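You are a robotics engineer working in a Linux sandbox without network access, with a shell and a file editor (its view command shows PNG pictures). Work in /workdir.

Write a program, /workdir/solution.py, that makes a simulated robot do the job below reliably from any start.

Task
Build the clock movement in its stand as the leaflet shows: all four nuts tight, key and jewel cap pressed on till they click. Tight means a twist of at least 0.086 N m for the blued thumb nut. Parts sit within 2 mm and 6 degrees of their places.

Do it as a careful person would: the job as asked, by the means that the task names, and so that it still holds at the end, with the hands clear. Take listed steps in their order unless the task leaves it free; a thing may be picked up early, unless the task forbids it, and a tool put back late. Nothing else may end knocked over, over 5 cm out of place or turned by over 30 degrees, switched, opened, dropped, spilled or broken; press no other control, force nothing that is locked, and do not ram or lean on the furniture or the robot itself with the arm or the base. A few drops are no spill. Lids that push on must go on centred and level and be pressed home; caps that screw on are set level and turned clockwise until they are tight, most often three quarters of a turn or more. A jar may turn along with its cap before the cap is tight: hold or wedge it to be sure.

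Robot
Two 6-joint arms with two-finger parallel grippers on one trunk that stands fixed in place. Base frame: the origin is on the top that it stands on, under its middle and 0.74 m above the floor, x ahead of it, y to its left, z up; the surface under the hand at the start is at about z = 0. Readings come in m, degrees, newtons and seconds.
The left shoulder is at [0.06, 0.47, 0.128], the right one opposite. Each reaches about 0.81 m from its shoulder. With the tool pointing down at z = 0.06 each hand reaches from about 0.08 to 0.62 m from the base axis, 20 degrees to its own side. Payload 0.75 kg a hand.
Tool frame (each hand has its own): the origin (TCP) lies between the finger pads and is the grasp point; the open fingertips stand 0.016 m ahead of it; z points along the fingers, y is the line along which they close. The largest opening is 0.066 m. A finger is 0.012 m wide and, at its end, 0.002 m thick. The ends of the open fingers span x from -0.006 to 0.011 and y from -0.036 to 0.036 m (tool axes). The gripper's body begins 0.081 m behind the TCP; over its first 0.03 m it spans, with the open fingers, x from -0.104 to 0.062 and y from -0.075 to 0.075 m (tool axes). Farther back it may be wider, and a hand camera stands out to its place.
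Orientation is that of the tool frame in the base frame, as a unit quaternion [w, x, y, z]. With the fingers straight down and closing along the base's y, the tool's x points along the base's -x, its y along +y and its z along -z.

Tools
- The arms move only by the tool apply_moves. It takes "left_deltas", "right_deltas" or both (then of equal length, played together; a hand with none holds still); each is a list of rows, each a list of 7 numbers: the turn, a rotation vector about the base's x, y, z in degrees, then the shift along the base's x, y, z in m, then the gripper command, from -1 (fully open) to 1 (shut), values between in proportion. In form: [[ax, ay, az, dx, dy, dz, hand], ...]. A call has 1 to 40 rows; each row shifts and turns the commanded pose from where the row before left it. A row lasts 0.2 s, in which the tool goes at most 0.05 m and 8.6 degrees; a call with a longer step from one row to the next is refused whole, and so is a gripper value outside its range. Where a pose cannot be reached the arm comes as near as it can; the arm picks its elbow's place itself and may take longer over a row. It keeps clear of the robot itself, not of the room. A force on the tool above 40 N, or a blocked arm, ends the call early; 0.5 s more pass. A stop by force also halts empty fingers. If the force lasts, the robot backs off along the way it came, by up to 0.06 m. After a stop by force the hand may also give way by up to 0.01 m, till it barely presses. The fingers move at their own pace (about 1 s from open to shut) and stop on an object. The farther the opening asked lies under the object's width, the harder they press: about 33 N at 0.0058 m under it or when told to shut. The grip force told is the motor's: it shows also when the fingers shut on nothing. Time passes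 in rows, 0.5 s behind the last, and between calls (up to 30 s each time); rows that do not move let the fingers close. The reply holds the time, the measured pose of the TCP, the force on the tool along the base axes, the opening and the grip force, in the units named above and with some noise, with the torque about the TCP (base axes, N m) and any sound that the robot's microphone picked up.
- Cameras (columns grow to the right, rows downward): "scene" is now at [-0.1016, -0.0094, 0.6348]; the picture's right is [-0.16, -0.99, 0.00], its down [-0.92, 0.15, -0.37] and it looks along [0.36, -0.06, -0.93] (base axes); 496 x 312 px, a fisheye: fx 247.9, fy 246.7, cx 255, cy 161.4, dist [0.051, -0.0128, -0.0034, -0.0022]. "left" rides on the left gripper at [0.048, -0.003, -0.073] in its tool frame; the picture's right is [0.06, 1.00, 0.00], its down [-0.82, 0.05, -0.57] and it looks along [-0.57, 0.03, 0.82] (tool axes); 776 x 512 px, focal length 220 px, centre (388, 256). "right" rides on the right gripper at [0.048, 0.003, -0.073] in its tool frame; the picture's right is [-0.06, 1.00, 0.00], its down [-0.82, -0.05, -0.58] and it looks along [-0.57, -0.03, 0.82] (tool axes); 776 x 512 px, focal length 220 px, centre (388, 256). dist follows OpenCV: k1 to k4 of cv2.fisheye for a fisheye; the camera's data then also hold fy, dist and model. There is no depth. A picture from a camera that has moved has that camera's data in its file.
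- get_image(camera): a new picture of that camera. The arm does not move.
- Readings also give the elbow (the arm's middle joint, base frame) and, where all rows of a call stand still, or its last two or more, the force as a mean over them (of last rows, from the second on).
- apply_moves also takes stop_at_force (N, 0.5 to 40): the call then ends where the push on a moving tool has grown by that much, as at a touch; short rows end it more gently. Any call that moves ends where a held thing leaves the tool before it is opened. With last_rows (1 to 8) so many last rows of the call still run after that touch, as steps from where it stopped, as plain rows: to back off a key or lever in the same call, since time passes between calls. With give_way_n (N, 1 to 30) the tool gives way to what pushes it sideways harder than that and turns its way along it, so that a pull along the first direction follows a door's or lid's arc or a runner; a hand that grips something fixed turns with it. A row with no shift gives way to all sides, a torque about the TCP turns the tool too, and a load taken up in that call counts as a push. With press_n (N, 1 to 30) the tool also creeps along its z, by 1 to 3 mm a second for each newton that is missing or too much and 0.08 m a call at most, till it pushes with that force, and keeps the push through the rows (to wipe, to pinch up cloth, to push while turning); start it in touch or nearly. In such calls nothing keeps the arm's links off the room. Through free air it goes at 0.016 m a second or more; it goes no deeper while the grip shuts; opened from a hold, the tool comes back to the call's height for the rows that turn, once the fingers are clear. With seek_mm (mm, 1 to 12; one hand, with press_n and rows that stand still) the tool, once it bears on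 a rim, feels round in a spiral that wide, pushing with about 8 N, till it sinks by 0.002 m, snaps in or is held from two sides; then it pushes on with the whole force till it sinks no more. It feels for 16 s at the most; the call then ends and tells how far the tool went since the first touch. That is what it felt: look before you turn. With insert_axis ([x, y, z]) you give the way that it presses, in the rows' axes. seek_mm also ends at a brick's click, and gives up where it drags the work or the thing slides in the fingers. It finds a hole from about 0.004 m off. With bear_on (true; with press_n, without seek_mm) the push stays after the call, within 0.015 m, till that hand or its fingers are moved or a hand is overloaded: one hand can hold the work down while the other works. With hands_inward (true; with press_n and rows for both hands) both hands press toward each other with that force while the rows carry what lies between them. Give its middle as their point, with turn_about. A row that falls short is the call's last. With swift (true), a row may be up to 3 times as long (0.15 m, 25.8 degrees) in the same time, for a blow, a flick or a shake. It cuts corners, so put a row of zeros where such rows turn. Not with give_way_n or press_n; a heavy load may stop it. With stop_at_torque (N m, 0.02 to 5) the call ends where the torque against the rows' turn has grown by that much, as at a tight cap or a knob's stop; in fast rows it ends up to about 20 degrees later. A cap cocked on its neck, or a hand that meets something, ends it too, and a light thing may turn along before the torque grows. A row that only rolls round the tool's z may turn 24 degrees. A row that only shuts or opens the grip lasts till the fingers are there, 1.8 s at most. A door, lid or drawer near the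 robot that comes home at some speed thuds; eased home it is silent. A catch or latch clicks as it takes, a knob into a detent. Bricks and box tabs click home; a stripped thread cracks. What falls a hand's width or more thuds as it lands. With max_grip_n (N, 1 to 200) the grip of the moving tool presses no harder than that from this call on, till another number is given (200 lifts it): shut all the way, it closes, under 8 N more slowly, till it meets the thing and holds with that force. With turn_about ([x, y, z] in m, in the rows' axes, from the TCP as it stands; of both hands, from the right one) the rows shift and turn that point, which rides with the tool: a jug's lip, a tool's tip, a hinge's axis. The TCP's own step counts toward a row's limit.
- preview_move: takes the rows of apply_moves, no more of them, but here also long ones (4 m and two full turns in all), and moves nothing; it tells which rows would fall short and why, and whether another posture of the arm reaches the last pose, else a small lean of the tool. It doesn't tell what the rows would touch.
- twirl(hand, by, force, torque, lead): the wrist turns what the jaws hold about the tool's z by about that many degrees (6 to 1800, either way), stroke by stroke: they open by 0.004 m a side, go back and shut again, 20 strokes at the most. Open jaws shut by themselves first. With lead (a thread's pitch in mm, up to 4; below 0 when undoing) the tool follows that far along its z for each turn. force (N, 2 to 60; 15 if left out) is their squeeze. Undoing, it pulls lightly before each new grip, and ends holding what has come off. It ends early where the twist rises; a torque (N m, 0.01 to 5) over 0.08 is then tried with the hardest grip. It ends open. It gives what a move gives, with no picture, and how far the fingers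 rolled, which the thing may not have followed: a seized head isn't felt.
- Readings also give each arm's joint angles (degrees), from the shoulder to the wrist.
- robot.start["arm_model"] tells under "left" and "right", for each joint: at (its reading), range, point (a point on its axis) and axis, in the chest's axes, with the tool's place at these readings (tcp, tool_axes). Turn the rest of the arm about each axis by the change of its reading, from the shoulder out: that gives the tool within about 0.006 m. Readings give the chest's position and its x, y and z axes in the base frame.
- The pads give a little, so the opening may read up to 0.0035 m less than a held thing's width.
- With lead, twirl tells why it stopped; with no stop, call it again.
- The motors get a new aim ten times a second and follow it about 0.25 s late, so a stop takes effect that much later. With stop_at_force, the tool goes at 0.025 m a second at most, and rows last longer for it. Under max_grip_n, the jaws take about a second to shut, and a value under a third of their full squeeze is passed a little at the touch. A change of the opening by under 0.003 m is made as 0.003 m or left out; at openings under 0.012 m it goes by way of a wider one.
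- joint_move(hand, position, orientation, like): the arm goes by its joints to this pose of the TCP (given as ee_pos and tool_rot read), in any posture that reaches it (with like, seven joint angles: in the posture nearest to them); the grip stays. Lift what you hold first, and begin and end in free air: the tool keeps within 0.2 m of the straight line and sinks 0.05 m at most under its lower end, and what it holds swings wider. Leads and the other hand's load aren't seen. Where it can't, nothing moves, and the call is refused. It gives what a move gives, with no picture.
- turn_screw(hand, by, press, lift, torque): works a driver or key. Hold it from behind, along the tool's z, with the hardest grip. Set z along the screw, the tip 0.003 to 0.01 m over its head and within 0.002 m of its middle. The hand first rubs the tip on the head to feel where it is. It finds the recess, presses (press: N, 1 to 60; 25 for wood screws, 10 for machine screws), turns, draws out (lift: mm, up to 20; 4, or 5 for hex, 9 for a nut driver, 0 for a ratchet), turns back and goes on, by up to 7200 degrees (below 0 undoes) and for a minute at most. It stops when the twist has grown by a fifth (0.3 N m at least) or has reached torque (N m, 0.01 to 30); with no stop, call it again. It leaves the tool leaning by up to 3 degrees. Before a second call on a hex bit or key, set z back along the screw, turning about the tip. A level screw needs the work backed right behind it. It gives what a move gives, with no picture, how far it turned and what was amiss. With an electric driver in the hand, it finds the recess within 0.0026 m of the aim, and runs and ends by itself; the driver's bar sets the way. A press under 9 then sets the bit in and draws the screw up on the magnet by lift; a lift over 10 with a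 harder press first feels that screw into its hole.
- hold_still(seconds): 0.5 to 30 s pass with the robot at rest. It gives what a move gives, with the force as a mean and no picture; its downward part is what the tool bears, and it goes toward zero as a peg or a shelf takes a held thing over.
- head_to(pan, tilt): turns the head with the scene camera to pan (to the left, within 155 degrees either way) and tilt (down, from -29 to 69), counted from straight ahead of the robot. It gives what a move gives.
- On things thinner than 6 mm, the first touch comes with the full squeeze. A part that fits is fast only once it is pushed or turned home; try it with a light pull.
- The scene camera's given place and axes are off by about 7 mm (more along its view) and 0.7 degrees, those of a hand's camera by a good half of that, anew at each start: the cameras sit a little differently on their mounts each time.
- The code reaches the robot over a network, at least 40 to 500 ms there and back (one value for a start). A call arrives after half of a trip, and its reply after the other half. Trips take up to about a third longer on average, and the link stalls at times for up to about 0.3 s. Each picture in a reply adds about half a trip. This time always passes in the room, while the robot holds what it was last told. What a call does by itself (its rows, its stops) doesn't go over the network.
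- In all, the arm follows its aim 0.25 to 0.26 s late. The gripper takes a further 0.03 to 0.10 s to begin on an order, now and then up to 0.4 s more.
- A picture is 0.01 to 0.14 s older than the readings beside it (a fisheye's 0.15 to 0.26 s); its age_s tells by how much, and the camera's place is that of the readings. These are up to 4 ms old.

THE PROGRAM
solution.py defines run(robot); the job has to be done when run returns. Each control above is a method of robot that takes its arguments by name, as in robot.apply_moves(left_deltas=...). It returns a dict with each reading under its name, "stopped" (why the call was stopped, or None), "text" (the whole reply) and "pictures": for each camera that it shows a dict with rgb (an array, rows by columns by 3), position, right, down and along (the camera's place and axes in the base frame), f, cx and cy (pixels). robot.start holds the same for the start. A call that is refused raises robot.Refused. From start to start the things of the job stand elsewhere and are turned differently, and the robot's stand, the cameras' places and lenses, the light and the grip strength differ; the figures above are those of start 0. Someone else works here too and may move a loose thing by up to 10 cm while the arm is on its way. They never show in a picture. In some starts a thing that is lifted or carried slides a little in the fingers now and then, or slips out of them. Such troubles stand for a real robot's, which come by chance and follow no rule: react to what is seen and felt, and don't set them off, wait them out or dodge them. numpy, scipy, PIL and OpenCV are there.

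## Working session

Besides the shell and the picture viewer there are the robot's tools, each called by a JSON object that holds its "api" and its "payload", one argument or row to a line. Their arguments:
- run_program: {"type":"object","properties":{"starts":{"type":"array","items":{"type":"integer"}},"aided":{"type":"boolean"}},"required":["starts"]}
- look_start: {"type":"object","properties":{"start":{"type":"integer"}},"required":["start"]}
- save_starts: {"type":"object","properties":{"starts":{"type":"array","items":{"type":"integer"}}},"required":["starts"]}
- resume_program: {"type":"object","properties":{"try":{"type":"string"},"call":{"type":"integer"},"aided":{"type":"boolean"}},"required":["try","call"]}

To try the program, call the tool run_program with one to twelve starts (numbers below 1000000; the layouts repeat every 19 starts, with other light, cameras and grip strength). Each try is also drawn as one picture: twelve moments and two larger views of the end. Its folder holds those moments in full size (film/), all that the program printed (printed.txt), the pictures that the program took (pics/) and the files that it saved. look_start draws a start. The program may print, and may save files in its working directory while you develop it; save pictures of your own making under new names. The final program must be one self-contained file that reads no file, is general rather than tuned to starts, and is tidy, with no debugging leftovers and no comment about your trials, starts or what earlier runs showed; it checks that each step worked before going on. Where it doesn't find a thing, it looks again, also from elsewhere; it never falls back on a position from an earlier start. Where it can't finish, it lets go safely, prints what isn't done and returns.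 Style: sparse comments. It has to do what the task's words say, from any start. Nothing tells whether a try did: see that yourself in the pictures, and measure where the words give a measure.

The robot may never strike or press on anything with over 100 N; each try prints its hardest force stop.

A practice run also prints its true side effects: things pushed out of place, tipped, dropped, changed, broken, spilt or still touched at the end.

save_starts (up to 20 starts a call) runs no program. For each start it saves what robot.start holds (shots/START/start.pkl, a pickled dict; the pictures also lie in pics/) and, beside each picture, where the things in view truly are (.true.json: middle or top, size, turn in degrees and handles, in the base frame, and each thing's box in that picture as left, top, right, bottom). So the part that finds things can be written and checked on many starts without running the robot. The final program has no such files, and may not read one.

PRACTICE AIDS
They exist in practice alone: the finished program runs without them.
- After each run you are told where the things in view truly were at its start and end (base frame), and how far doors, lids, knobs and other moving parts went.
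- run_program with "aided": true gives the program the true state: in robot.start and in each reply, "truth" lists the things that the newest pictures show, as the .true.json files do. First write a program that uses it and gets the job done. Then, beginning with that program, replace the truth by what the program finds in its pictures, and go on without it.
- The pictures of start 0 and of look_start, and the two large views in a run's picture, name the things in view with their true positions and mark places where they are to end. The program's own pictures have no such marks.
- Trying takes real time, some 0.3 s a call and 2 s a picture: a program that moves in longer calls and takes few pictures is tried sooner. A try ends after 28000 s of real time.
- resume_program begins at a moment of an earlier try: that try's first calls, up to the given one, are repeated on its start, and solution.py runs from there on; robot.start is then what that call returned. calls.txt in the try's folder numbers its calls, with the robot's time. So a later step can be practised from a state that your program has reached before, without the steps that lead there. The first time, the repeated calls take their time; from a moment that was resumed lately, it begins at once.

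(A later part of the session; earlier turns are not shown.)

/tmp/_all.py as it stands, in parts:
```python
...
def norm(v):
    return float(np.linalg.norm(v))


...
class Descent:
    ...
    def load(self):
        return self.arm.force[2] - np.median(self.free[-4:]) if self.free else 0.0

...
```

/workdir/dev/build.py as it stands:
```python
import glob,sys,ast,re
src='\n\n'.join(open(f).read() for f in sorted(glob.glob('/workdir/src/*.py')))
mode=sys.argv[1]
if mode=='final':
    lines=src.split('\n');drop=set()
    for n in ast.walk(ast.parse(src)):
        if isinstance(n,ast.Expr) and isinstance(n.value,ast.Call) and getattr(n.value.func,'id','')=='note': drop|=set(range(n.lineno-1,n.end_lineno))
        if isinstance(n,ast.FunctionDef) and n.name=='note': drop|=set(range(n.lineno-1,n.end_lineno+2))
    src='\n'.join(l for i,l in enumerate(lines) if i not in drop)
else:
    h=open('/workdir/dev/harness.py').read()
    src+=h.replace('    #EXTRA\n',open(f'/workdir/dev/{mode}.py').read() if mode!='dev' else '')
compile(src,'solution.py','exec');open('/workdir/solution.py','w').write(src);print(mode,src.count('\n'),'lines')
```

```bash
cd /workdir; python dev/build.py final; python dev/lint.py | head -3; grep -n "note(\|traceback\|truth\|open(\|pickle\|imwrite\|time\.sleep" solution.py; sed -n 1,30p solution.py; tail -14 solution.py; rm -rf /tmp/src_1350; cp -r src /tmp/src_1350; cp solution.py /tmp/solution_1350.py; md5sum solution.py; df -h /workdir | tail -1; ps aux --sort=-%cpu | head -4 | cut -c1-150
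```

```text
final 2632 lines
longest [140, 140, 140, 139, 136, 136, 135, 134, 134, 134, 134, 133] 0
['# Undersides have fainter edges, and only a dropped part is likely to show one.', '# A leaflet is open at its ends, so it reaches farther than it hides the mat.', '# Shutting fingers square the part and bring it to their middle.', '# The anchor is seen end on, so its lean shows only faintly.', '# The peg may have been under a finger, so the next grip goes elsewhere.', '# The key must not snap on before its turn has been checked.', '# A slender part can also go down beside its pin.', '# A hand that rises would slip off the nut or lift the plate out of its stand.', '# The pin holds it upright at any turn, which is put right afterwards.']
import contextlib
import copy
import functools
import itertools

import cv2
import numpy as np
from scipy.optimize import linear_sum_assignment
from scipy.spatial import ConvexHull, cKDTree
from scipy.spatial.transform import Rotation

UP = np.array([0.0, 0.0, 1.0])
DOWN = np.diag([-1.0, 1.0, -1.0])


def unit(v):
    v = np.asarray(v, float)
    return v / np.maximum(np.linalg.norm(v, axis=-1, keepdims=True), 1e-12)


def norm(v):
    return float(np.linalg.norm(v))


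def wrap(angle, period=360.0):
    return (angle + period / 2) % period - period / 2


def turn(degrees):
    return cv2.Rodrigues(np.radians(np.asarray(degrees, float)))[0]


def inside_stand(plate, point, margin):
    return (np.abs(apply(inverse(plate), point)[:2]) < np.array([88, 50]) + margin).all()


def run(robot):
    job = Job(robot)
    try:
        job.build()
        print(f"The movement is built, but {' and '.join(job.flaws)}." if job.flaws else "The movement is built.")
    except Exception as problem:
        print(f"Stopped: {problem}. Not done: {', '.join(kind.name for kind, _ in job.todo)}.")
    job.withdraw()
c2a151f59c62f1fa656b98ad1771867d  solution.py
/dev/vda        252G   27G   56G  33% /
USER       PID %CPU %MEM    VSZ   RSS TTY      STAT START   TIME COMMAND
root         1  0.6  0.3  67064 14808 ?        S<Ll Dec27   7:54 /process_api --firecracker-init --addr 0.0.0.0:2024 --max-ws-buffer-size 32768 --bloc
root      4161  0.5  0.0      0     0 ?        I    Dec27   5:18 [kdamond.0]
```

{"api": "run_program", "payload": {
  "starts": [206,207,208,209,210,211]
}}

```text
start 206: the program ran to its end; ended at 4123 s after 2250 calls; force stops 0; side effects: none; picture: runs/048_start206/film.png
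truly, at the start (base frame, m): spring barrel middle [0.48, 0.173, 0.01], turned -80.0 degrees; large clock wheel middle [0.345, 0.052, 0.027], turned 155.0 degrees; medium clock wheel middle [0.153, 0.266, 0.019], turned -140.0 degrees; small clock wheel middle [0.104, 0.002, 0.019], turned 142.0 degrees; escape wheel middle [0.166, -0.17, 0.019], turned 19.0 degrees; pallet anchor middle [0.473, 0.085, 0.019], turned 53.0 degrees; brass pillar middle [0.208, -0.229, 0.019], turned 154.0 degrees; brass pillar middle [0.375, -0.241, 0.019], turned 157.0 degrees; brass pillar middle [0.337, -0.384, 0.027], turned -46.0 degrees; brass pillar middle [0.48, -0.308, 0.019], turned -94.0 degrees; straight bridge middle [0.423, -0.059, 0.02], turned -98.0 degrees; cross bridge middle [0.409, -0.154, 0.021], turned -98.0 degrees; ratchet wheel middle [0.174, -0.082, 0.004], turned -52.0 degrees; balance wheel middle [0.483, 0.031, 0.005], turned 110.0 degrees; blued thumb nut middle [0.375, -0.28, 0.006], turned 58.0 degrees; blued thumb nut middle [0.37, -0.451, 0.006], turned -80.0 degrees
truly, at the end (base frame, m): spring barrel middle [0.29, -0.05, 0.034], turned -49.0 degrees; large clock wheel middle [0.29, -0.078, 0.043], turned 169.0 degrees; medium clock wheel middle [0.29, -0.102, 0.043], turned -126.0 degrees; small clock wheel middle [0.29, -0.124, 0.043], turned 77.0 degrees; pallet anchor middle [0.29, -0.158, 0.043], turned -89.0 degrees; brass pillar middle [0.257, -0.05, 0.043], turned 155.0 degrees; brass pillar middle [0.323, -0.113, 0.043], turned 177.0 degrees; brass pillar middle [0.257, -0.114, 0.043], turned -68.0 degrees; straight bridge middle [0.29, -0.05, 0.064], turned -90.0 degrees; cross bridge middle [0.29, -0.121, 0.064], turned -90.0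 degrees; ratchet wheel middle [0.29, -0.05, 0.071], turned -53.0 degrees; balance wheel middle [0.29, -0.162, 0.071], turned 155.0 degrees; blued thumb nut middle [0.257, -0.05, 0.072], turned 62.0 degrees; blued thumb nut middle [0.257, -0.114, 0.072], turned -58.0 degrees; blued thumb nut middle [0.323, -0.05, 0.072], turned 165.0 degrees; blued thumb nut middle [0.323, -0.113, 0.072], turned 102.0 degrees
Trying again: the pallet anchor is not where it was.
Trying again: the pallet anchor is not in the fingers.
The movement is built.

start 207: the program ran to its end; ended at 2733 s after 1881 calls; force stops 0; side effects: none; picture: runs/048_start207/film.png
truly, at the start (base frame, m): spring barrel middle [0.503, 0.327, 0.01], turned 106.0 degrees; large clock wheel middle [0.192, -0.004, 0.019], turned -96.0 degrees; medium clock wheel middle [0.409, 0.25, 0.027], turned 22.0 degrees; small clock wheel middle [0.489, 0.224, 0.019], turned 102.0 degrees; escape wheel middle [0.079, 0.051, 0.019], turned -147.0 degrees; pallet anchor middle [0.243, 0.215, 0.027], turned -131.0 degrees; brass pillar middle [0.411, -0.164, 0.019], turned -177.0 degrees; brass pillar middle [0.366, -0.212, 0.019], turned 119.0 degrees; brass pillar middle [0.318, -0.124, 0.019], turned -120.0 degrees; brass pillar middle [0.196, -0.245, 0.027], turned -139.0 degrees; straight bridge middle [0.452, 0.035, 0.02], turned -94.0 degrees; cross bridge middle [0.444, -0.061, 0.021], turned -94.0 degrees; ratchet wheel middle [0.287, 0.362, 0.004], turned -117.0 degrees; balance wheel middle [0.471, 0.11, 0.005], turned -11.0 degrees; blued thumb nut middle [0.309, -0.174, 0.006], turned 127.0 degrees; blued thumb nut middle [0.314, -0.403, 0.006], turned -97.0 degrees
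truly, at the end (base frame, m): spring barrel middle [0.29, 0.051, 0.034], turned 75.0 degrees; large clock wheel middle [0.289, 0.022, 0.043], turned -97.0 degrees; medium clock wheel middle [0.289, -0.002, 0.043], turned -5.0 degrees; small clock wheel middle [0.289, -0.024, 0.043], turned 81.0 degrees; escape wheel middle [0.289, -0.043, 0.043], turned 152.0 degrees; pallet anchor middle [0.29, -0.057, 0.043], turned -91.0 degrees; brass pillar middle [0.323, -0.013, 0.043], turned 126.0 degrees; brass pillar middle [0.257, -0.013, 0.043], turned -143.0 degrees; straight bridge middle [0.29, 0.051, 0.064], turned -90.0 degrees; cross bridge middle [0.29, -0.02, 0.064], turned -90.0 degrees; ratchet wheel middle [0.289, 0.051, 0.071], turned 173.0 degrees; balance wheel middle [0.29, -0.062, 0.071], turned -28.0 degrees; blued thumb nut middle [0.257, -0.013, 0.072], turned 101.0 degrees; blued thumb nut middle [0.323, -0.013, 0.072], turned -132.0 degrees; blued thumb nut middle [0.323, 0.05, 0.072], turned -129.0 degrees; blued thumb nut middle [0.257, 0.05, 0.072], turned -88.0 degrees
The movement is built.

start 208: the program ran to its end; ended at 3639 s after 2292 calls; force stops 0; side effects: none; picture: runs/048_start208/film.png
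truly, at the start (base frame, m): spring barrel middle [0.423, 0.336, 0.014], turned -169.0 degrees; large clock wheel middle [0.118, -0.011, 0.019], turned 165.0 degrees; medium clock wheel middle [0.307, 0.287, 0.027], turned -28.0 degrees; small clock wheel middle [0.375, 0.223, 0.027], turned 51.0 degrees; escape wheel middle [0.322, 0.216, 0.027], turned 27.0 degrees; pallet anchor middle [0.476, 0.126, 0.019], turned -92.0 degrees; brass pillar middle [0.391, -0.199, 0.019], turned -41.0 degrees; brass pillar middle [0.489, -0.21, 0.019], turned 38.0 degrees; brass pillar middle [0.378, -0.259, 0.019], turned -61.0 degrees; straight bridge middle [0.461, 0.046, 0.02], turned -101.0 degrees; cross bridge middle [0.442, -0.049, 0.021], turned -101.0 degrees; ratchet wheel middle [0.143, 0.118, 0.004], turned -119.0 degrees; balance wheel middle [0.166, 0.337, 0.005], turned -60.0 degrees; blued thumb nut middle [0.362, -0.338, 0.006], turned 106.0 degrees; blued thumb nut middle [0.377, -0.161, 0.006], turned -48.0 degrees; blued thumb nut middle [0.32, -0.154, 0.014], turned -51.0 degrees
truly, at the end (base frame, m): spring barrel middle [0.29, 0.05, 0.034], turned 116.0 degrees; large clock wheel middle [0.29, 0.022, 0.043], turned 175.0 degrees; medium clock wheel middle [0.29, -0.003, 0.043], turned -58.0 degrees; small clock wheel middle [0.29, -0.025, 0.043], turned 36.0 degrees; escape wheel middle [0.29, -0.044, 0.043], turned -83.0 degrees; pallet anchor middle [0.29, -0.058, 0.043], turned -91.0 degrees; brass pillar middle [0.323, -0.014, 0.043], turned -32.0 degrees; brass pillar middle [0.257, 0.05, 0.043], turned 70.0 degrees; brass pillar middle [0.257, -0.014, 0.043], turned 152.0 degrees; straight bridge middle [0.29, 0.05, 0.064], turned -90.0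 degrees; cross bridge middle [0.29, -0.021, 0.064], turned -90.0 degrees; ratchet wheel middle [0.289, 0.05, 0.071], turned -110.0 degrees; balance wheel middle [0.29, -0.062, 0.071], turned 149.0 degrees; blued thumb nut middle [0.257, -0.014, 0.072], turned 93.0 degrees; blued thumb nut middle [0.257, 0.05, 0.072], turned -31.0 degrees; blued thumb nut middle [0.323, -0.014, 0.072], turned -16.0 degrees
The movement is built.

start 209: the program ran to its end; ended at 3241 s after 1917 calls; force stops 0; side effects: none; picture: runs/048_start209/film.png
truly, at the start (base frame, m): spring barrel middle [0.487, 0.16, 0.01], turned 86.0 degrees; large clock wheel middle [0.081, 0.137, 0.019], turned 92.0 degrees; medium clock wheel middle [0.212, 0.08, 0.019], turned -45.0 degrees; small clock wheel middle [0.243, 0.143, 0.027], turned -128.0 degrees; escape wheel middle [0.115, 0.019, 0.019], turned -104.0 degrees; pallet anchor middle [0.247, 0.266, 0.027], turned -11.0 degrees; brass pillar middle [0.362, -0.071, 0.019], turned 58.0 degrees; brass pillar middle [0.385, -0.147, 0.019], turned -130.0 degrees; brass pillar middle [0.215, -0.227, 0.019], turned -177.0 degrees; straight bridge middle [0.454, 0.028, 0.02], turned -92.0 degrees; cross bridge middle [0.451, -0.069, 0.021], turned -92.0 degrees; ratchet wheel middle [0.361, 0.172, 0.012], turned 174.0 degrees; balance wheel middle [0.473, 0.326, 0.005], turned 71.0 degrees; blued thumb nut middle [0.286, -0.208, 0.014], turned 103.0 degrees; blued thumb nut middle [0.287, -0.268, 0.014], turned 71.0 degrees; blued thumb nut middle [0.323, -0.23, 0.014], turned 120.0 degrees
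truly, at the end (base frame, m): spring barrel middle [0.29, 0.051, 0.034], turned -169.0 degrees; large clock wheel middle [0.29, 0.022, 0.043], turned 120.0 degrees; medium clock wheel middle [0.29, -0.002, 0.043], turned -38.0 degrees; small clock wheel middle [0.29, -0.024, 0.043], turned -128.0 degrees; escape wheel middle [0.29, -0.043, 0.043], turned -174.0 degrees; pallet anchor middle [0.29, -0.058, 0.043], turned -91.0 degrees; brass pillar middle [0.257, -0.013, 0.043], turned 173.0 degrees; brass pillar middle [0.323, -0.013, 0.043], turned 178.0 degrees; straight bridge middle [0.29, 0.05, 0.064], turned -90.0 degrees; cross bridge middle [0.29, -0.02, 0.064], turned -90.0 degrees; ratchet wheel middle [0.29, 0.05, 0.071], turned 143.0 degrees; balance wheel middle [0.29, -0.062, 0.071], turned -6.0 degrees; blued thumb nut middle [0.323, -0.013, 0.072], turned 155.0 degrees; blued thumb nut middle [0.257, 0.05, 0.072], turned 40.0 degrees; blued thumb nut middle [0.323, 0.05, 0.072], turned 17.0 degrees; blued thumb nut middle [0.257, -0.013, 0.072], turned 109.0 degrees
The movement is built.

start 210: the program ran to its end; ended at 2709 s after 1981 calls; force stops 0; side effects: none; picture: runs/048_start210/film.png
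truly, at the start (base frame, m): spring barrel middle [0.143, 0.023, 0.01], turned 80.0 degrees; large clock wheel middle [0.182, 0.303, 0.019], turned -154.0 degrees; medium clock wheel middle [0.467, 0.187, 0.019], turned 81.0 degrees; small clock wheel middle [0.124, 0.166, 0.019], turned -41.0 degrees; escape wheel middle [0.375, -0.016, 0.019], turned 2.0 degrees; pallet anchor middle [0.258, 0.151, 0.027], turned -67.0 degrees; brass pillar middle [0.335, -0.251, 0.027], turned 65.0 degrees; brass pillar middle [0.232, -0.23, 0.019], turned -151.0 degrees; brass pillar middle [0.467, -0.221, 0.019], turned -11.0 degrees; straight bridge middle [0.464, 0.035, 0.02], turned -88.0 degrees; cross bridge middle [0.468, -0.062, 0.021], turned -88.0 degrees; ratchet wheel middle [0.459, 0.252, 0.004], turned -62.0 degrees; balance wheel middle [0.448, 0.369, 0.005], turned 115.0 degrees; blued thumb nut middle [0.366, 0.03, 0.006], turned -45.0 degrees; blued thumb nut middle [0.353, -0.17, 0.014], turned -145.0 degrees; blued thumb nut middle [0.39, -0.33, 0.014], turned -119.0 degrees
truly, at the end (base frame, m): spring barrel middle [0.29, 0.05, 0.034], turned 125.0 degrees; large clock wheel middle [0.29, 0.022, 0.043], turned -173.0 degrees; medium clock wheel middle [0.29, -0.003, 0.043], turned 52.0 degrees; small clock wheel middle [0.29, -0.024, 0.043], turned -33.0 degrees; escape wheel middle [0.29, -0.044, 0.043], turned -38.0 degrees; pallet anchor middle [0.29, -0.058, 0.043], turned -92.0 degrees; brass pillar middle [0.323, -0.014, 0.043], turned 83.0 degrees; brass pillar middle [0.257, -0.014, 0.043], turned -128.0 degrees; straight bridge middle [0.291, 0.05, 0.064], turned -90.0 degrees; cross bridge middle [0.29, -0.021, 0.064], turned -90.0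 degrees; ratchet wheel middle [0.29, 0.05, 0.071], turned -51.0 degrees; balance wheel middle [0.29, -0.063, 0.071], turned 24.0 degrees; blued thumb nut middle [0.323, 0.05, 0.072], turned 33.0 degrees; blued thumb nut middle [0.257, 0.05, 0.072], turned 178.0 degrees; blued thumb nut middle [0.257, -0.014, 0.072], turned -127.0 degrees; winding key middle [0.29, 0.05, 0.091], turned 87.0 degrees
Trying again: the escape wheel is not where it was.
The movement is built.

start 211: the program ran to its end; ended at 3274 s after 1897 calls; force stops 0; side effects: none; picture: runs/048_start211/film.png
truly, at the start (base frame, m): spring barrel middle [0.174, 0.022, 0.01], turned 125.0 degrees; large clock wheel middle [0.443, 0.325, 0.019], turned -13.0 degrees; medium clock wheel middle [0.133, 0.112, 0.019], turned 26.0 degrees; small clock wheel middle [0.111, 0.326, 0.019], turned 47.0 degrees; escape wheel middle [0.29, 0.201, 0.027], turned 177.0 degrees; pallet anchor middle [0.215, 0.263, 0.027], turned -10.0 degrees; brass pillar middle [0.259, -0.141, 0.027], turned 41.0 degrees; brass pillar middle [0.49, -0.265, 0.019], turned -10.0 degrees; brass pillar middle [0.411, -0.282, 0.019], turned 38.0 degrees; brass pillar middle [0.205, -0.233, 0.019], turned 106.0 degrees; straight bridge middle [0.438, 0.036, 0.02], turned -97.0 degrees; cross bridge middle [0.426, -0.06, 0.021], turned -97.0 degrees; ratchet wheel middle [0.474, 0.223, 0.004], turned -98.0 degrees; balance wheel middle [0.414, 0.11, 0.006], turned 30.0 degrees; blued thumb nut middle [0.376, -0.164, 0.006], turned 123.0 degrees; blued thumb nut middle [0.129, -0.226, 0.006], turned -113.0 degrees
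truly, at the end (base frame, m): spring barrel middle [0.29, 0.05, 0.034], turned -144.0 degrees; large clock wheel middle [0.29, 0.022, 0.043], turned -72.0 degrees; medium clock wheel middle [0.29, -0.002, 0.043], turned 49.0 degrees; small clock wheel middle [0.29, -0.024, 0.043], turned 177.0 degrees; escape wheel middle [0.29, -0.043, 0.043], turned 132.0 degrees; pallet anchor middle [0.29, -0.058, 0.043], turned -91.0 degrees; brass pillar middle [0.257, -0.014, 0.043], turned 21.0 degrees; brass pillar middle [0.323, -0.014, 0.043], turned 107.0 degrees; straight bridge middle [0.29, 0.05, 0.064], turned -90.0 degrees; cross bridge middle [0.29, -0.02, 0.064], turned -90.0 degrees; ratchet wheel middle [0.29, 0.05, 0.071], turned 176.0 degrees; balance wheel middle [0.29, -0.062, 0.071], turned 5.0 degrees; blued thumb nut middle [0.323, 0.05, 0.072], turned 114.0 degrees; blued thumb nut middle [0.323, -0.013, 0.072], turned -149.0 degrees; blued thumb nut middle [0.257, -0.013, 0.072], turned 171.0 degrees; blued thumb nut middle [0.257, 0.05, 0.072], turned -78.0 degrees
The movement is built.
```

```bash
cd /workdir; cat dev/ends.py; python dev/ends.py 048; for s in 206 207 208 209 210 211; do echo $s; ls runs/048_start$s | tr '\n' ' '; grep -i -c "click" runs/048_start$s/calls.txt; cat runs/048_start$s/printed.txt; done; tail -5 runs/048_start206/calls.txt | cut -c1-200
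```

```text
import sys,glob,os,json,cv2,numpy as np
rows=[]
for root in sorted(glob.glob(f'/workdir/runs/{sys.argv[1]}_*')):
    pics=sorted((int(os.path.basename(f).split('_')[0]),f) for f in glob.glob(root+'/pics/*.png') if 'scene' not in f)
    f=pics[-1][1];im=cv2.imread(f)[:330,190:590]
    cv2.putText(im,os.path.basename(root)[4:],(4,16),0,0.55,(0,0,255),2);rows.append(im)
while len(rows)%3: rows.append(0*rows[0])
cv2.imwrite('/workdir/v/a.png',np.vstack([np.hstack(rows[i:i+3]) for i in range(0,len(rows),3)]))
206
calls.txt film film.png pics printed.txt solution.py 0
Trying again: the pallet anchor is not where it was.
Trying again: the pallet anchor is not in the fingers.
The movement is built.
207
calls.txt film film.png pics printed.txt solution.py 0
The movement is built.
208
calls.txt film film.png pics printed.txt solution.py 0
The movement is built.
209
calls.txt film film.png pics printed.txt solution.py 0
The movement is built.
210
calls.txt film film.png pics printed.txt solution.py 0
Trying again: the escape wheel is not where it was.
The movement is built.
211
calls.txt film film.png pics printed.txt solution.py 0
The movement is built.
2246 4113.5 s apply_moves
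2247 4114.0 s get_image
2248 4116.3 s apply_moves
2249 4121.4 s apply_moves
2250 4122.6 s apply_moves
```

View /workdir/v/a.png

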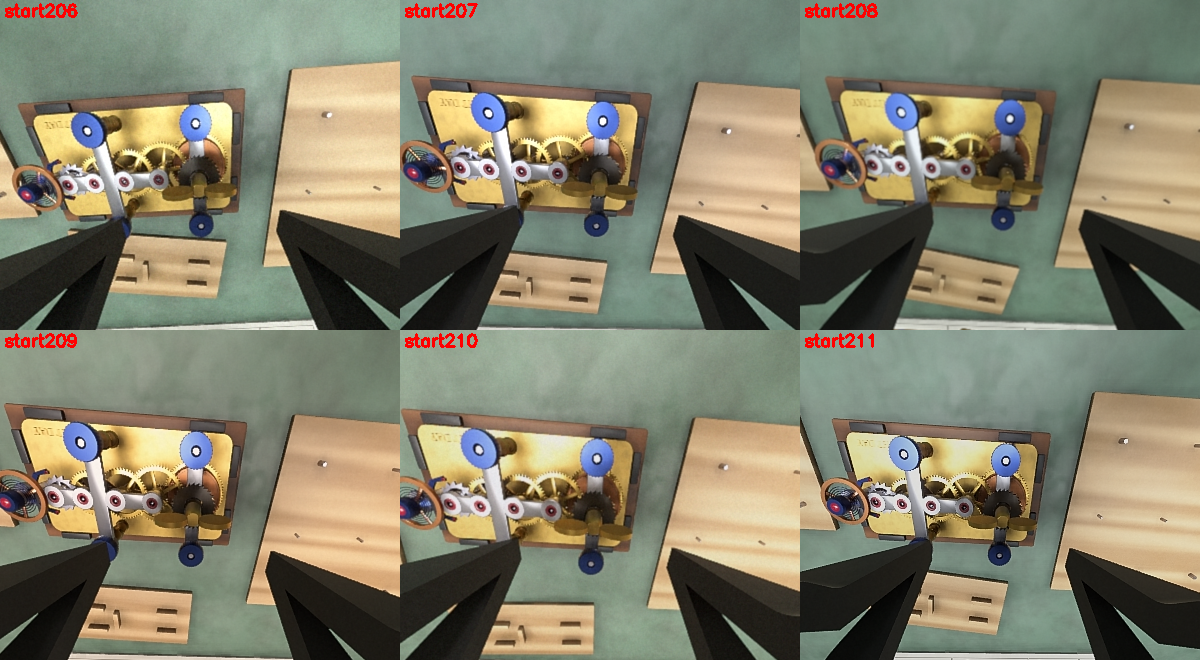

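{"api": "run_program", "payload": {
  "starts": [212,213,214,215,216,217]
}}

```text
start 212: the program ran to its end; ended at 3791 s after 2600 calls; force stops 0; side effects: none; picture: runs/049_start212/film.png
truly, at the start (base frame, m): spring barrel middle [0.136, 0.191, 0.01], turned -84.0 degrees; large clock wheel middle [0.055, 0.248, 0.019], turned -84.0 degrees; medium clock wheel middle [0.174, 0.061, 0.019], turned 3.0 degrees; small clock wheel middle [0.275, 0.121, 0.019], turned 65.0 degrees; escape wheel middle [0.373, 0.366, 0.019], turned -39.0 degrees; pallet anchor middle [0.454, 0.327, 0.019], turned -43.0 degrees; brass pillar middle [0.447, -0.16, 0.019], turned -51.0 degrees; brass pillar middle [0.341, -0.328, 0.027], turned 50.0 degrees; brass pillar middle [0.359, -0.084, 0.019], turned 150.0 degrees; straight bridge middle [0.43, 0.04, 0.02], turned -90.0 degrees; cross bridge middle [0.43, -0.057, 0.021], turned -90.0 degrees; ratchet wheel middle [0.395, 0.189, 0.012], turned 37.0 degrees; balance wheel middle [0.258, 0.278, 0.014], turned 120.0 degrees; blued thumb nut middle [0.202, -0.177, 0.006], turned 159.0 degrees; blued thumb nut middle [0.193, -0.114, 0.006], turned 23.0 degrees; blued thumb nut middle [0.075, -0.139, 0.006], turned 1.0 degrees
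truly, at the end (base frame, m): spring barrel middle [0.29, 0.05, 0.034], turned -83.0 degrees; large clock wheel middle [0.29, 0.022, 0.043], turned -55.0 degrees; medium clock wheel middle [0.29, -0.003, 0.043], turned -7.0 degrees; small clock wheel middle [0.29, -0.024, 0.043], turned -108.0 degrees; escape wheel middle [0.29, -0.043, 0.043], turned -113.0 degrees; pallet anchor middle [0.29, -0.058, 0.043], turned -89.0 degrees; brass pillar middle [0.257, -0.014, 0.043], turned 83.0 degrees; brass pillar middle [0.323, -0.014, 0.043], turned 175.0 degrees; straight bridge middle [0.29, 0.05, 0.064], turned -91.0 degrees; cross bridge middle [0.29, -0.02, 0.064], turned -90.0 degrees; ratchet wheel middle [0.29, 0.05, 0.071], turned 84.0 degrees; balance wheel middle [0.289, -0.063, 0.071], turned -106.0 degrees; blued thumb nut middle [0.257, -0.013, 0.072], turned 123.0 degrees; blued thumb nut middle [0.323, -0.014, 0.072], turned -120.0 degrees; blued thumb nut middle [0.257, 0.05, 0.072], turned 30.0 degrees; blued thumb nut middle [0.323, 0.05, 0.072], turned 35.0 degrees
Trying again: the small wheel is not in the fingers.
Trying again: the thumb nut is not in the fingers.
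Trying again: the fingers did not get down beside the thumb nut.
Trying again: the fingers did not get down beside the thumb nut.
Trying again: the balance wheel was caught on a peg.
The movement is built.

start 213: the program ran to its end; ended at 3331 s after 1993 calls; force stops 0; side effects: none; picture: runs/049_start213/film.png
truly, at the start (base frame, m): spring barrel middle [0.221, 0.199, 0.015], turned 135.0 degrees; large clock wheel middle [0.472, 0.069, 0.019], turned -140.0 degrees; medium clock wheel middle [0.481, 0.258, 0.019], turned -55.0 degrees; small clock wheel middle [0.156, 0.035, 0.019], turned -101.0 degrees; escape wheel middle [0.342, 0.149, 0.027], turned 26.0 degrees; brass pillar middle [0.43, -0.296, 0.019], turned 35.0 degrees; brass pillar middle [0.062, -0.337, 0.019], turned 10.0 degrees; brass pillar middle [0.131, -0.191, 0.019], turned 76.0 degrees; brass pillar middle [0.472, -0.37, 0.019], turned 29.0 degrees; straight bridge middle [0.439, -0.083, 0.02], turned -82.0 degrees; cross bridge middle [0.453, -0.179, 0.021], turned -82.0 degrees; ratchet wheel middle [0.136, -0.027, 0.004], turned -8.0 degrees; balance wheel middle [0.391, 0.089, 0.013], turned 91.0 degrees; blued thumb nut middle [0.189, -0.079, 0.006], turned -2.0 degrees; blued thumb nut middle [0.17, -0.128, 0.006], turned 134.0 degrees; blued thumb nut middle [0.074, -0.255, 0.006], turned -178.0 degrees
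truly, at the end (base frame, m): spring barrel middle [0.289, -0.05, 0.034], turned -108.0 degrees; large clock wheel middle [0.29, -0.079, 0.043], turned 179.0 degrees; escape wheel middle [0.29, -0.144, 0.043], turned 69.0 degrees; pallet anchor middle [0.29, -0.158, 0.043], turned -92.0 degrees; brass pillar middle [0.323, -0.114, 0.043], turned -73.0 degrees; brass pillar middle [0.257, -0.051, 0.043], turned 45.0 degrees; straight bridge middle [0.29, -0.051, 0.064], turned -90.0 degrees; cross bridge middle [0.29, -0.121, 0.064], turned -90.0 degrees; ratchet wheel middle [0.29, -0.051, 0.071], turned -115.0 degrees; balance wheel middle [0.29, -0.163, 0.071], turned 40.0 degrees; blued thumb nut middle [0.257, -0.05, 0.072], turned -42.0 degrees; blued thumb nut middle [0.323, -0.05, 0.072], turned 73.0 degrees; blued thumb nut middle [0.323, -0.114, 0.072], turned 26.0 degrees; winding key middle [0.29, -0.05, 0.091], turned 87.0 degrees; jewel cap middle [0.29, -0.163, 0.081], turned 72.0 degrees; empty steel case middle [0.264, 0.338, 0.02], turned -60.0 degrees
Trying again: the large wheel is not where it was.
The movement is built.

start 214: the program ran to its end; ended at 3031 s after 2090 calls; force stops 0; side effects: none; picture: runs/049_start214/film.png
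truly, at the start (base frame, m): spring barrel middle [0.234, 0.115, 0.017], turned -15.0 degrees; large clock wheel middle [0.557, 0.204, 0.019], turned -58.0 degrees; medium clock wheel middle [0.377, 0.177, 0.027], turned 176.0 degrees; small clock wheel middle [0.158, -0.113, 0.019], turned -33.0 degrees; escape wheel middle [0.187, 0.226, 0.019], turned 158.0 degrees; pallet anchor middle [0.471, 0.264, 0.019], turned 131.0 degrees; brass pillar middle [0.486, -0.31, 0.019], turned -14.0 degrees; brass pillar middle [0.388, -0.277, 0.019], turned -150.0 degrees; brass pillar middle [0.453, -0.198, 0.027], turned 61.0 degrees; straight bridge middle [0.438, 0.011, 0.02], turned -91.0 degrees; cross bridge middle [0.436, -0.086, 0.021], turned -91.0 degrees; ratchet wheel middle [0.327, 0.291, 0.004], turned 65.0 degrees; balance wheel middle [0.272, 0.314, 0.005], turned -70.0 degrees; blued thumb nut middle [0.241, -0.28, 0.014], turned -155.0 degrees; blued thumb nut middle [0.413, -0.238, 0.006], turned 38.0 degrees; blued thumb nut middle [0.373, -0.179, 0.006], turned -10.0 degrees
truly, at the end (base frame, m): spring barrel middle [0.29, 0.0, 0.034], turned 125.0 degrees; large clock wheel middle [0.29, -0.028, 0.043], turned -114.0 degrees; medium clock wheel middle [0.29, -0.053, 0.043], turned 23.0 degrees; small clock wheel middle [0.29, -0.075, 0.043], turned -50.0 degrees; escape wheel middle [0.29, -0.094, 0.043], turned 98.0 degrees; pallet anchor middle [0.29, -0.108, 0.043], turned -91.0 degrees; brass pillar middle [0.323, -0.064, 0.043], turned 38.0 degrees; brass pillar middle [0.257, -0.001, 0.043], turned -121.0 degrees; brass pillar middle [0.257, -0.064, 0.043], turned 84.0 degrees; straight bridge middle [0.29, 0.0, 0.064], turned -90.0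 degrees; cross bridge middle [0.29, -0.071, 0.064], turned -90.0 degrees; ratchet wheel middle [0.29, 0.0, 0.071], turned 83.0 degrees; balance wheel middle [0.29, -0.113, 0.071], turned 156.0 degrees; blued thumb nut middle [0.257, 0.0, 0.072], turned -174.0 degrees; blued thumb nut middle [0.257, -0.064, 0.072], turned 26.0 degrees; blued thumb nut middle [0.323, -0.064, 0.072], turned -171.0 degrees
Trying again: the medium wheel is not where it was.
The movement is built.

start 215: the program ran to its end; ended at 3185 s after 1965 calls; force stops 0; side effects: none; picture: runs/049_start215/film.png
truly, at the start (base frame, m): spring barrel middle [0.13, 0.078, 0.01], turned 97.0 degrees; large clock wheel middle [0.189, 0.347, 0.019], turned -147.0 degrees; medium clock wheel middle [0.385, 0.195, 0.027], turned 103.0 degrees; small clock wheel middle [0.192, 0.188, 0.019], turned -75.0 degrees; escape wheel middle [0.437, 0.308, 0.019], turned -173.0 degrees; pallet anchor middle [0.451, 0.102, 0.019], turned 8.0 degrees; brass pillar middle [0.191, -0.201, 0.027], turned 103.0 degrees; brass pillar middle [0.516, -0.23, 0.019], turned -1.0 degrees; brass pillar middle [0.317, -0.135, 0.019], turned -55.0 degrees; brass pillar middle [0.404, -0.3, 0.019], turned 13.0 degrees; straight bridge middle [0.447, 0.036, 0.02], turned -95.0 degrees; cross bridge middle [0.438, -0.061, 0.021], turned -95.0 degrees; ratchet wheel middle [0.358, 0.011, 0.004], turned -97.0 degrees; balance wheel middle [0.477, 0.18, 0.005], turned 83.0 degrees; blued thumb nut middle [0.477, -0.168, 0.006], turned -55.0 degrees; blued thumb nut middle [0.23, -0.293, 0.014], turned -10.0 degrees
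truly, at the end (base frame, m): spring barrel middle [0.29, 0.05, 0.034], turned -159.0 degrees; large clock wheel middle [0.29, 0.021, 0.043], turned 134.0 degrees; medium clock wheel middle [0.29, -0.003, 0.043], turned 93.0 degrees; small clock wheel middle [0.29, -0.025, 0.043], turned -81.0 degrees; escape wheel middle [0.29, -0.044, 0.043], turned 141.0 degrees; pallet anchor middle [0.29, -0.058, 0.043], turned -90.0 degrees; brass pillar middle [0.257, -0.014, 0.043], turned 101.0 degrees; brass pillar middle [0.257, 0.05, 0.043], turned 32.0 degrees; brass pillar middle [0.323, -0.014, 0.043], turned -54.0 degrees; straight bridge middle [0.29, 0.049, 0.064], turned -90.0 degrees; cross bridge middle [0.29, -0.021, 0.064], turned -90.0 degrees; ratchet wheel middle [0.29, 0.05, 0.071], turned 55.0 degrees; balance wheel middle [0.29, -0.063, 0.071], turned 52.0 degrees; blued thumb nut middle [0.257, 0.05, 0.072], turned -54.0 degrees; blued thumb nut middle [0.323, 0.05, 0.072], turned 96.0 degrees; blued thumb nut middle [0.257, -0.014, 0.072], turned 49.0 degrees
The movement is built.

start 216: the program ran to its end; ended at 3568 s after 2313 calls; force stops 0; side effects: none; picture: runs/049_start216/film.png
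truly, at the start (base frame, m): spring barrel middle [0.256, 0.256, 0.01], turned 57.0 degrees; large clock wheel middle [0.401, 0.186, 0.027], turned -6.0 degrees; medium clock wheel middle [0.186, -0.161, 0.019], turned -106.0 degrees; small clock wheel middle [0.456, 0.025, 0.019], turned -145.0 degrees; escape wheel middle [0.175, -0.022, 0.019], turned -163.0 degrees; pallet anchor middle [0.383, 0.261, 0.019], turned -36.0 degrees; brass pillar middle [0.156, -0.215, 0.019], turned -173.0 degrees; brass pillar middle [0.066, -0.195, 0.019], turned -32.0 degrees; brass pillar middle [0.374, -0.273, 0.019], turned 3.0 degrees; straight bridge middle [0.423, -0.074, 0.02], turned -98.0 degrees; cross bridge middle [0.41, -0.169, 0.021], turned -98.0 degrees; ratchet wheel middle [0.327, 0.034, 0.012], turned -10.0 degrees; balance wheel middle [0.131, 0.101, 0.005], turned 3.0 degrees; blued thumb nut middle [0.41, -0.355, 0.006], turned 129.0 degrees; blued thumb nut middle [0.408, -0.315, 0.006], turned -4.0 degrees; blued thumb nut middle [0.156, -0.322, 0.006], turned 6.0 degrees
truly, at the end (base frame, m): spring barrel middle [0.29, -0.05, 0.034], turned 99.0 degrees; large clock wheel middle [0.29, -0.078, 0.043], turned -57.0 degrees; escape wheel middle [0.29, -0.144, 0.043], turned -146.0 degrees; pallet anchor middle [0.289, -0.158, 0.043], turned -88.0 degrees; brass pillar middle [0.322, -0.114, 0.043], turned 171.0 degrees; brass pillar middle [0.257, -0.051, 0.043], turned -52.0 degrees; straight bridge middle [0.29, -0.051, 0.064], turned -90.0 degrees; cross bridge middle [0.29, -0.121, 0.064], turned -90.0 degrees; ratchet wheel middle [0.29, -0.05, 0.071], turned -81.0 degrees; balance wheel middle [0.289, -0.163, 0.071], turned -26.0 degrees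; blued thumb nut middle [0.257, -0.05, 0.072], turned 140.0 degrees; blued thumb nut middle [0.323, -0.05, 0.072], turned -18.0 degrees; blued thumb nut middle [0.323, -0.114, 0.072], turned 1.0 degrees; winding key middle [0.29, -0.05, 0.091], turned 91.0 degrees; jewel cap middle [0.29, -0.163, 0.081], turned -144.0 degrees; empty steel case middle [0.264, 0.338, 0.02], turned -60.0 degrees
Trying again: the medium wheel is not where it was.
Trying again: the pallet anchor is not where it was.
Trying again: the cross bridge is not in the fingers.
Trying again: the ratchet wheel is not in the fingers.
Trying again: the ratchet wheel is not in the fingers.
Trying again: the ratchet wheel lies the other way up.
The movement is built.

start 217: the program ran to its end; ended at 2765 s after 1905 calls; force stops 0; side effects: none; picture: runs/049_start217/film.png
truly, at the start (base frame, m): spring barrel middle [0.497, 0.202, 0.01], turned -102.0 degrees; large clock wheel middle [0.15, -0.029, 0.019], turned 172.0 degrees; medium clock wheel middle [0.268, 0.061, 0.027], turned -139.0 degrees; small clock wheel middle [0.177, 0.059, 0.019], turned 24.0 degrees; escape wheel middle [0.45, 0.015, 0.019], turned -115.0 degrees; brass pillar middle [0.507, -0.324, 0.019], turned -15.0 degrees; brass pillar middle [0.404, -0.453, 0.019], turned -155.0 degrees; straight bridge middle [0.452, -0.075, 0.02], turned -96.0 degrees; cross bridge middle [0.441, -0.171, 0.021], turned -96.0 degrees; ratchet wheel middle [0.178, 0.261, 0.004], turned 138.0 degrees; balance wheel middle [0.155, -0.123, 0.005], turned 38.0 degrees; blued thumb nut middle [0.1, -0.116, 0.006], turned 29.0 degrees; blued thumb nut middle [0.389, -0.298, 0.006], turned -31.0 degrees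; blued thumb nut middle [0.264, -0.3, 0.014], turned 140.0 degrees; blued thumb nut middle [0.432, -0.349, 0.006], turned -128.0 degrees; winding key middle [0.422, 0.128, 0.013], turned 162.0 degrees
truly, at the end (base frame, m): spring barrel middle [0.29, -0.05, 0.034], turned -76.0 degrees; large clock wheel middle [0.29, -0.079, 0.043], turned 158.0 degrees; pallet anchor middle [0.29, -0.158, 0.043], turned -91.0 degrees; brass pillar middle [0.257, -0.05, 0.043], turned 39.0 degrees; brass pillar middle [0.323, -0.114, 0.043], turned 37.0 degrees; straight bridge middle [0.29, -0.051, 0.064], turned -90.0 degrees; cross bridge middle [0.289, -0.121, 0.064], turned -90.0 degrees; ratchet wheel middle [0.29, -0.05, 0.071], turned 140.0 degrees; balance wheel middle [0.29, -0.163, 0.071], turned 24.0 degrees; blued thumb nut middle [0.323, -0.114, 0.072], turned -50.0 degrees; blued thumb nut middle [0.257, -0.05, 0.072], turned -41.0 degrees; blued thumb nut middle [0.323, -0.05, 0.072], turned -122.0 degrees; winding key middle [0.29, -0.05, 0.091], turned 90.0 degrees; jewel cap middle [0.29, -0.163, 0.081], turned 136.0 degrees; empty steel case middle [0.264, 0.338, 0.02], turned -60.0 degrees; gold bezel middle [0.32, 0.338, 0.018], turned -60.0 degrees
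Trying again: the medium wheel is not where it was.
The movement is built.
```

```bash
cd /workdir; md5sum solution.py; python dev/sheet.py 048_start206 list 300 900 | cut -c1-5000
```

```text
c2a151f59c62f1fa656b98ad1771867d  solution.py
326r@702[304,-9,123] 330r@708[250,-143,189] 336r@717[252,-141,170] 358r@758[247,-148,163] 363l@766[149,334,148] 366l@772[148,334,114] 379l@797[150,334,143] 383l@804[263,-46,180] 389l@812[263,-45,166] 409l@846[260,-38,170] 414r@853[144,-45,157] 417r@858[145,-45,128] 436r@891[146,-44,149] 439r@897[257,-168,209] 448r@911[260,-174,184] 472r@952[256,-177,180] 476r@961[151,-229,158] 479r@965[149,-226,129] 492r@1003[150,-231,150] 495r@1008[289,-200,204] 502r@1019[288,-202,182] 524r@1052[286,-208,176] 528l@1076[454,80,179] 531l@1079[450,80,148] 573l@1175[452,78,173] 578l@1194[140,0,164] 602r@1279[91,-11,157] 608r@1289[194,-147,197] 611r@1298[15,-147,188] 615l@1309[120,124,183] 619l@1319[130,62,179] 622l@1334[238,62,182] 625l@1342[135,150,181] 629r@1384[91,-57,151] 632r@1388[158,-71,150] 636r@1394[84,-60,108] 639r@1399[80,-62,85] 654r@1428[124,-82,198] 657r@1434[228,-88,181] 660r@1439[182,-165,184] 663r@1443[4,-164,188] 668l@1450[109,111,181] 671l@1454[120,129,175] 675r@1463[96,-54,151] 678r@1468[159,-60,152] 682r@1475[82,-62,109] 685r@1485[81,-59,76] 703r@1514[79,-64,89] 707r@1520[343,-278,212] 710r@1525[308,-201,197] 716r@1533[305,-200,182] 735r@1564[311,-215,165] 738r@1568[275,-198,219] 741r@1574[266,-200,179] 802r@1682[336,-176,191] 805r@1687[285,-194,194] 807r@1690[285,-194,194] 828r@1730[288,-198,183] 830r@1734[289,-198,182] 833r@1738[178,-280,162] 836r@1743[177,-280,129] 846r@1760[176,-284,152] 849r@1767[228,-95,210] 857r@1778[226,-99,192] 880r@1818[225,-103,171] 884r@1826[279,-393,163] 887r@1830[281,-395,136] 899r@1852[281,-394,143]
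```

```bash
cd /workdir; md5sum solution.py runs/048_start206/solution.py runs/049_start217/solution.py; python dev/ends.py 049; for s in 212 213 214 215 216 217; do echo "-- $s"; cat runs/049_start$s/printed.txt; done
```

```text
c2a151f59c62f1fa656b98ad1771867d  solution.py
c2a151f59c62f1fa656b98ad1771867d  runs/048_start206/solution.py
c2a151f59c62f1fa656b98ad1771867d  runs/049_start217/solution.py
-- 212
Trying again: the small wheel is not in the fingers.
Trying again: the thumb nut is not in the fingers.
Trying again: the fingers did not get down beside the thumb nut.
Trying again: the fingers did not get down beside the thumb nut.
Trying again: the balance wheel was caught on a peg.
The movement is built.
-- 213
Trying again: the large wheel is not where it was.
The movement is built.
-- 214
Trying again: the medium wheel is not where it was.
The movement is built.
-- 215
The movement is built.
-- 216
Trying again: the medium wheel is not where it was.
Trying again: the pallet anchor is not where it was.
Trying again: the cross bridge is not in the fingers.
Trying again: the ratchet wheel is not in the fingers.
Trying again: the ratchet wheel is not in the fingers.
Trying again: the ratchet wheel lies the other way up.
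The movement is built.
-- 217
Trying again: the medium wheel is not where it was.
The movement is built.
```

View /workdir/v/a.png

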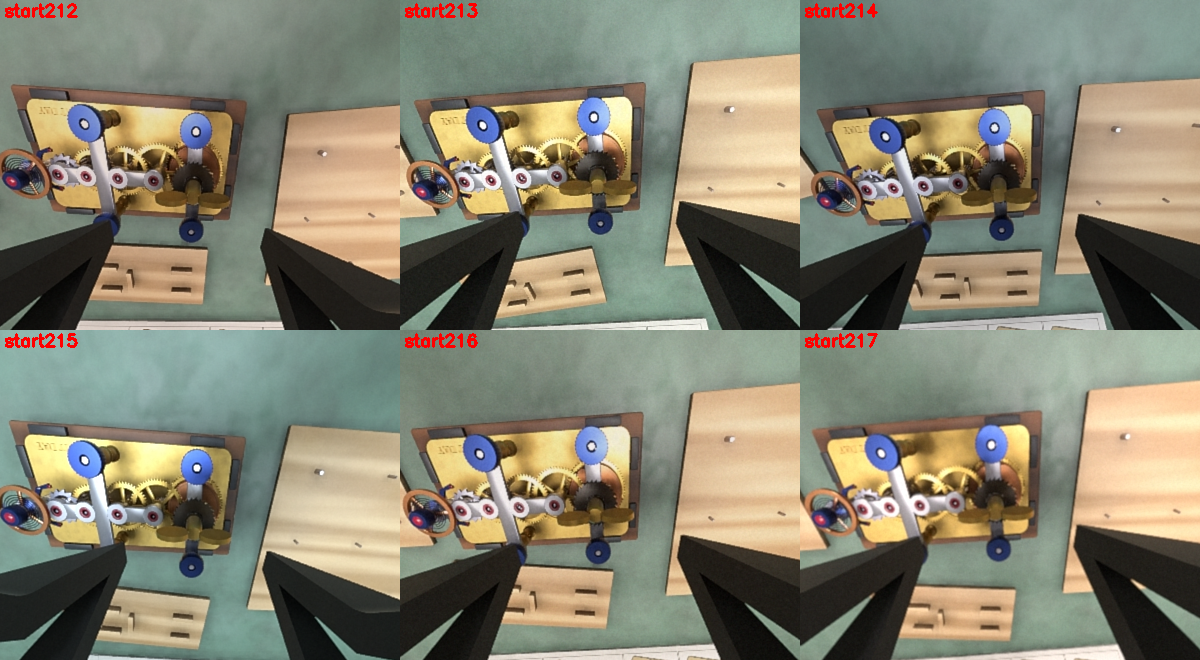

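```bash
cd /workdir; cat > /tmp/nut4.py <<'E'
import glob,os,json,cv2,numpy as np
rows=[]
for run in ('048_start210','049_start215'):
    P=np.array([.323,-.014,.070]);ims=[]
    pics=sorted((int(os.path.basename(f).split('_')[0]),f) for f in glob.glob(f'/workdir/runs/{run}/pics/*.png') if 'scene' not in f)
    for n,f in pics[-26::2]:
        j=json.load(open(f[:-3]+'json'));d=P-np.array(j['position']);z=d@j['along']
        if z<.02 or np.linalg.norm(d)>.22: continue
        u,v=388+220*(d@j['right'])/z,256+220*(d@j['down'])/z;r=220*.04/z
        if not(0<u<776 and 0<v<400): continue
        S=240;s=S/(2*r)
        im=cv2.warpAffine(cv2.imread(f),np.array([[s,0,S/2-s*u],[0,s,S/2-s*v]]),(S,S),flags=cv2.INTER_CUBIC)
        cv2.putText(im,f'{run[-3:]} {n}',(4,16),0,0.55,(0,0,255),2);ims.append(im)
    ims=ims[-5:]
    while len(ims)<5: ims.append(0*ims[0])
    rows.append(np.hstack(ims))
cv2.imwrite('/workdir/v/b.png',np.vstack(rows))
E
python /tmp/nut4.py; python dev/sheet.py 048_start206 list 520 710 | cut -c1-900; python dev/sheet.py 049_start216 list 900 1250 | cut -c1-1800;  python dev/sheet.py 049_start212 list 380 560 | cut -c1-900
```

```text
524r@1052[286,-208,176] 528l@1076[454,80,179] 531l@1079[450,80,148] 573l@1175[452,78,173] 578l@1194[140,0,164] 602r@1279[91,-11,157] 608r@1289[194,-147,197] 611r@1298[15,-147,188] 615l@1309[120,124,183] 619l@1319[130,62,179] 622l@1334[238,62,182] 625l@1342[135,150,181] 629r@1384[91,-57,151] 632r@1388[158,-71,150] 636r@1394[84,-60,108] 639r@1399[80,-62,85] 654r@1428[124,-82,198] 657r@1434[228,-88,181] 660r@1439[182,-165,184] 663r@1443[4,-164,188] 668l@1450[109,111,181] 671l@1454[120,129,175] 675r@1463[96,-54,151] 678r@1468[159,-60,152] 682r@1475[82,-62,109] 685r@1485[81,-59,76] 703r@1514[79,-64,89] 707r@1520[343,-278,212] 710r@1525[308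,-201,197]
914r@1517[283,-163,174] 917r@1520[367,-146,152] 920r@1525[368,-149,113] 931r@1537[366,-152,130] 937r@1544[349,-211,192] 940r@1550[355,-104,192] 943r@1552[455,-230,191] 946r@1557[393,-310,183] 949r@1561[262,-226,192] 952r@1565[318,-192,188] 955r@1568[380,-153,155] 958r@1572[378,-156,120] 968r@1584[378,-157,157] 971r@1589[262,-103,199] 980r@1599[258,-106,178] 999r@1622[260,-105,187] 1002r@1632[345,-55,152] 1005r@1635[346,-54,110] 1020r@1657[347,-52,148] 1023r@1661[211,-39,197] 1032r@1672[211,-43,173] 1056r@1706[209,-41,182] 1060r@1710[354,-379,130] 1063r@1714[354,-378,102] 1072r@1727[351,-379,128] 1075r@1732[223,-98,192] 1081r@1741[219,-97,171] 1098r@1764[217,-100,201] 1103r@1771[232,-91,200] 1250r@1962[300,-34,195]
381l@664[242,169,125] 391l@679[241,169,149] 399r@700[269,-60,197] 402r@709[270,-58,195] 404r@712[270,-58,195] 407r@714[267,-79,189] 410r@719[317,-83,205] 414r@723[236,-42,170] 418l@728[245,192,188] 421l@738[244,147,182] 424l@740[158,77,187] 427l@744[305,74,185] 430l@746[356,152,181] 433l@750[216,206,194] 437l@754[277,185,156] 440l@757[232,144,151] 443l@760[287,142,168] 446l@763[287,143,136] 462l@784[286,143,142] 466l@790[292,38,198] 472l@799[286,41,171] 509l@846[285,49,162] 513l@852[315,377,156] 516l@857[315,376,126] 528l@872[313,378,148] 531l@876[289,10,197] 537l@888[283,12,176]
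```

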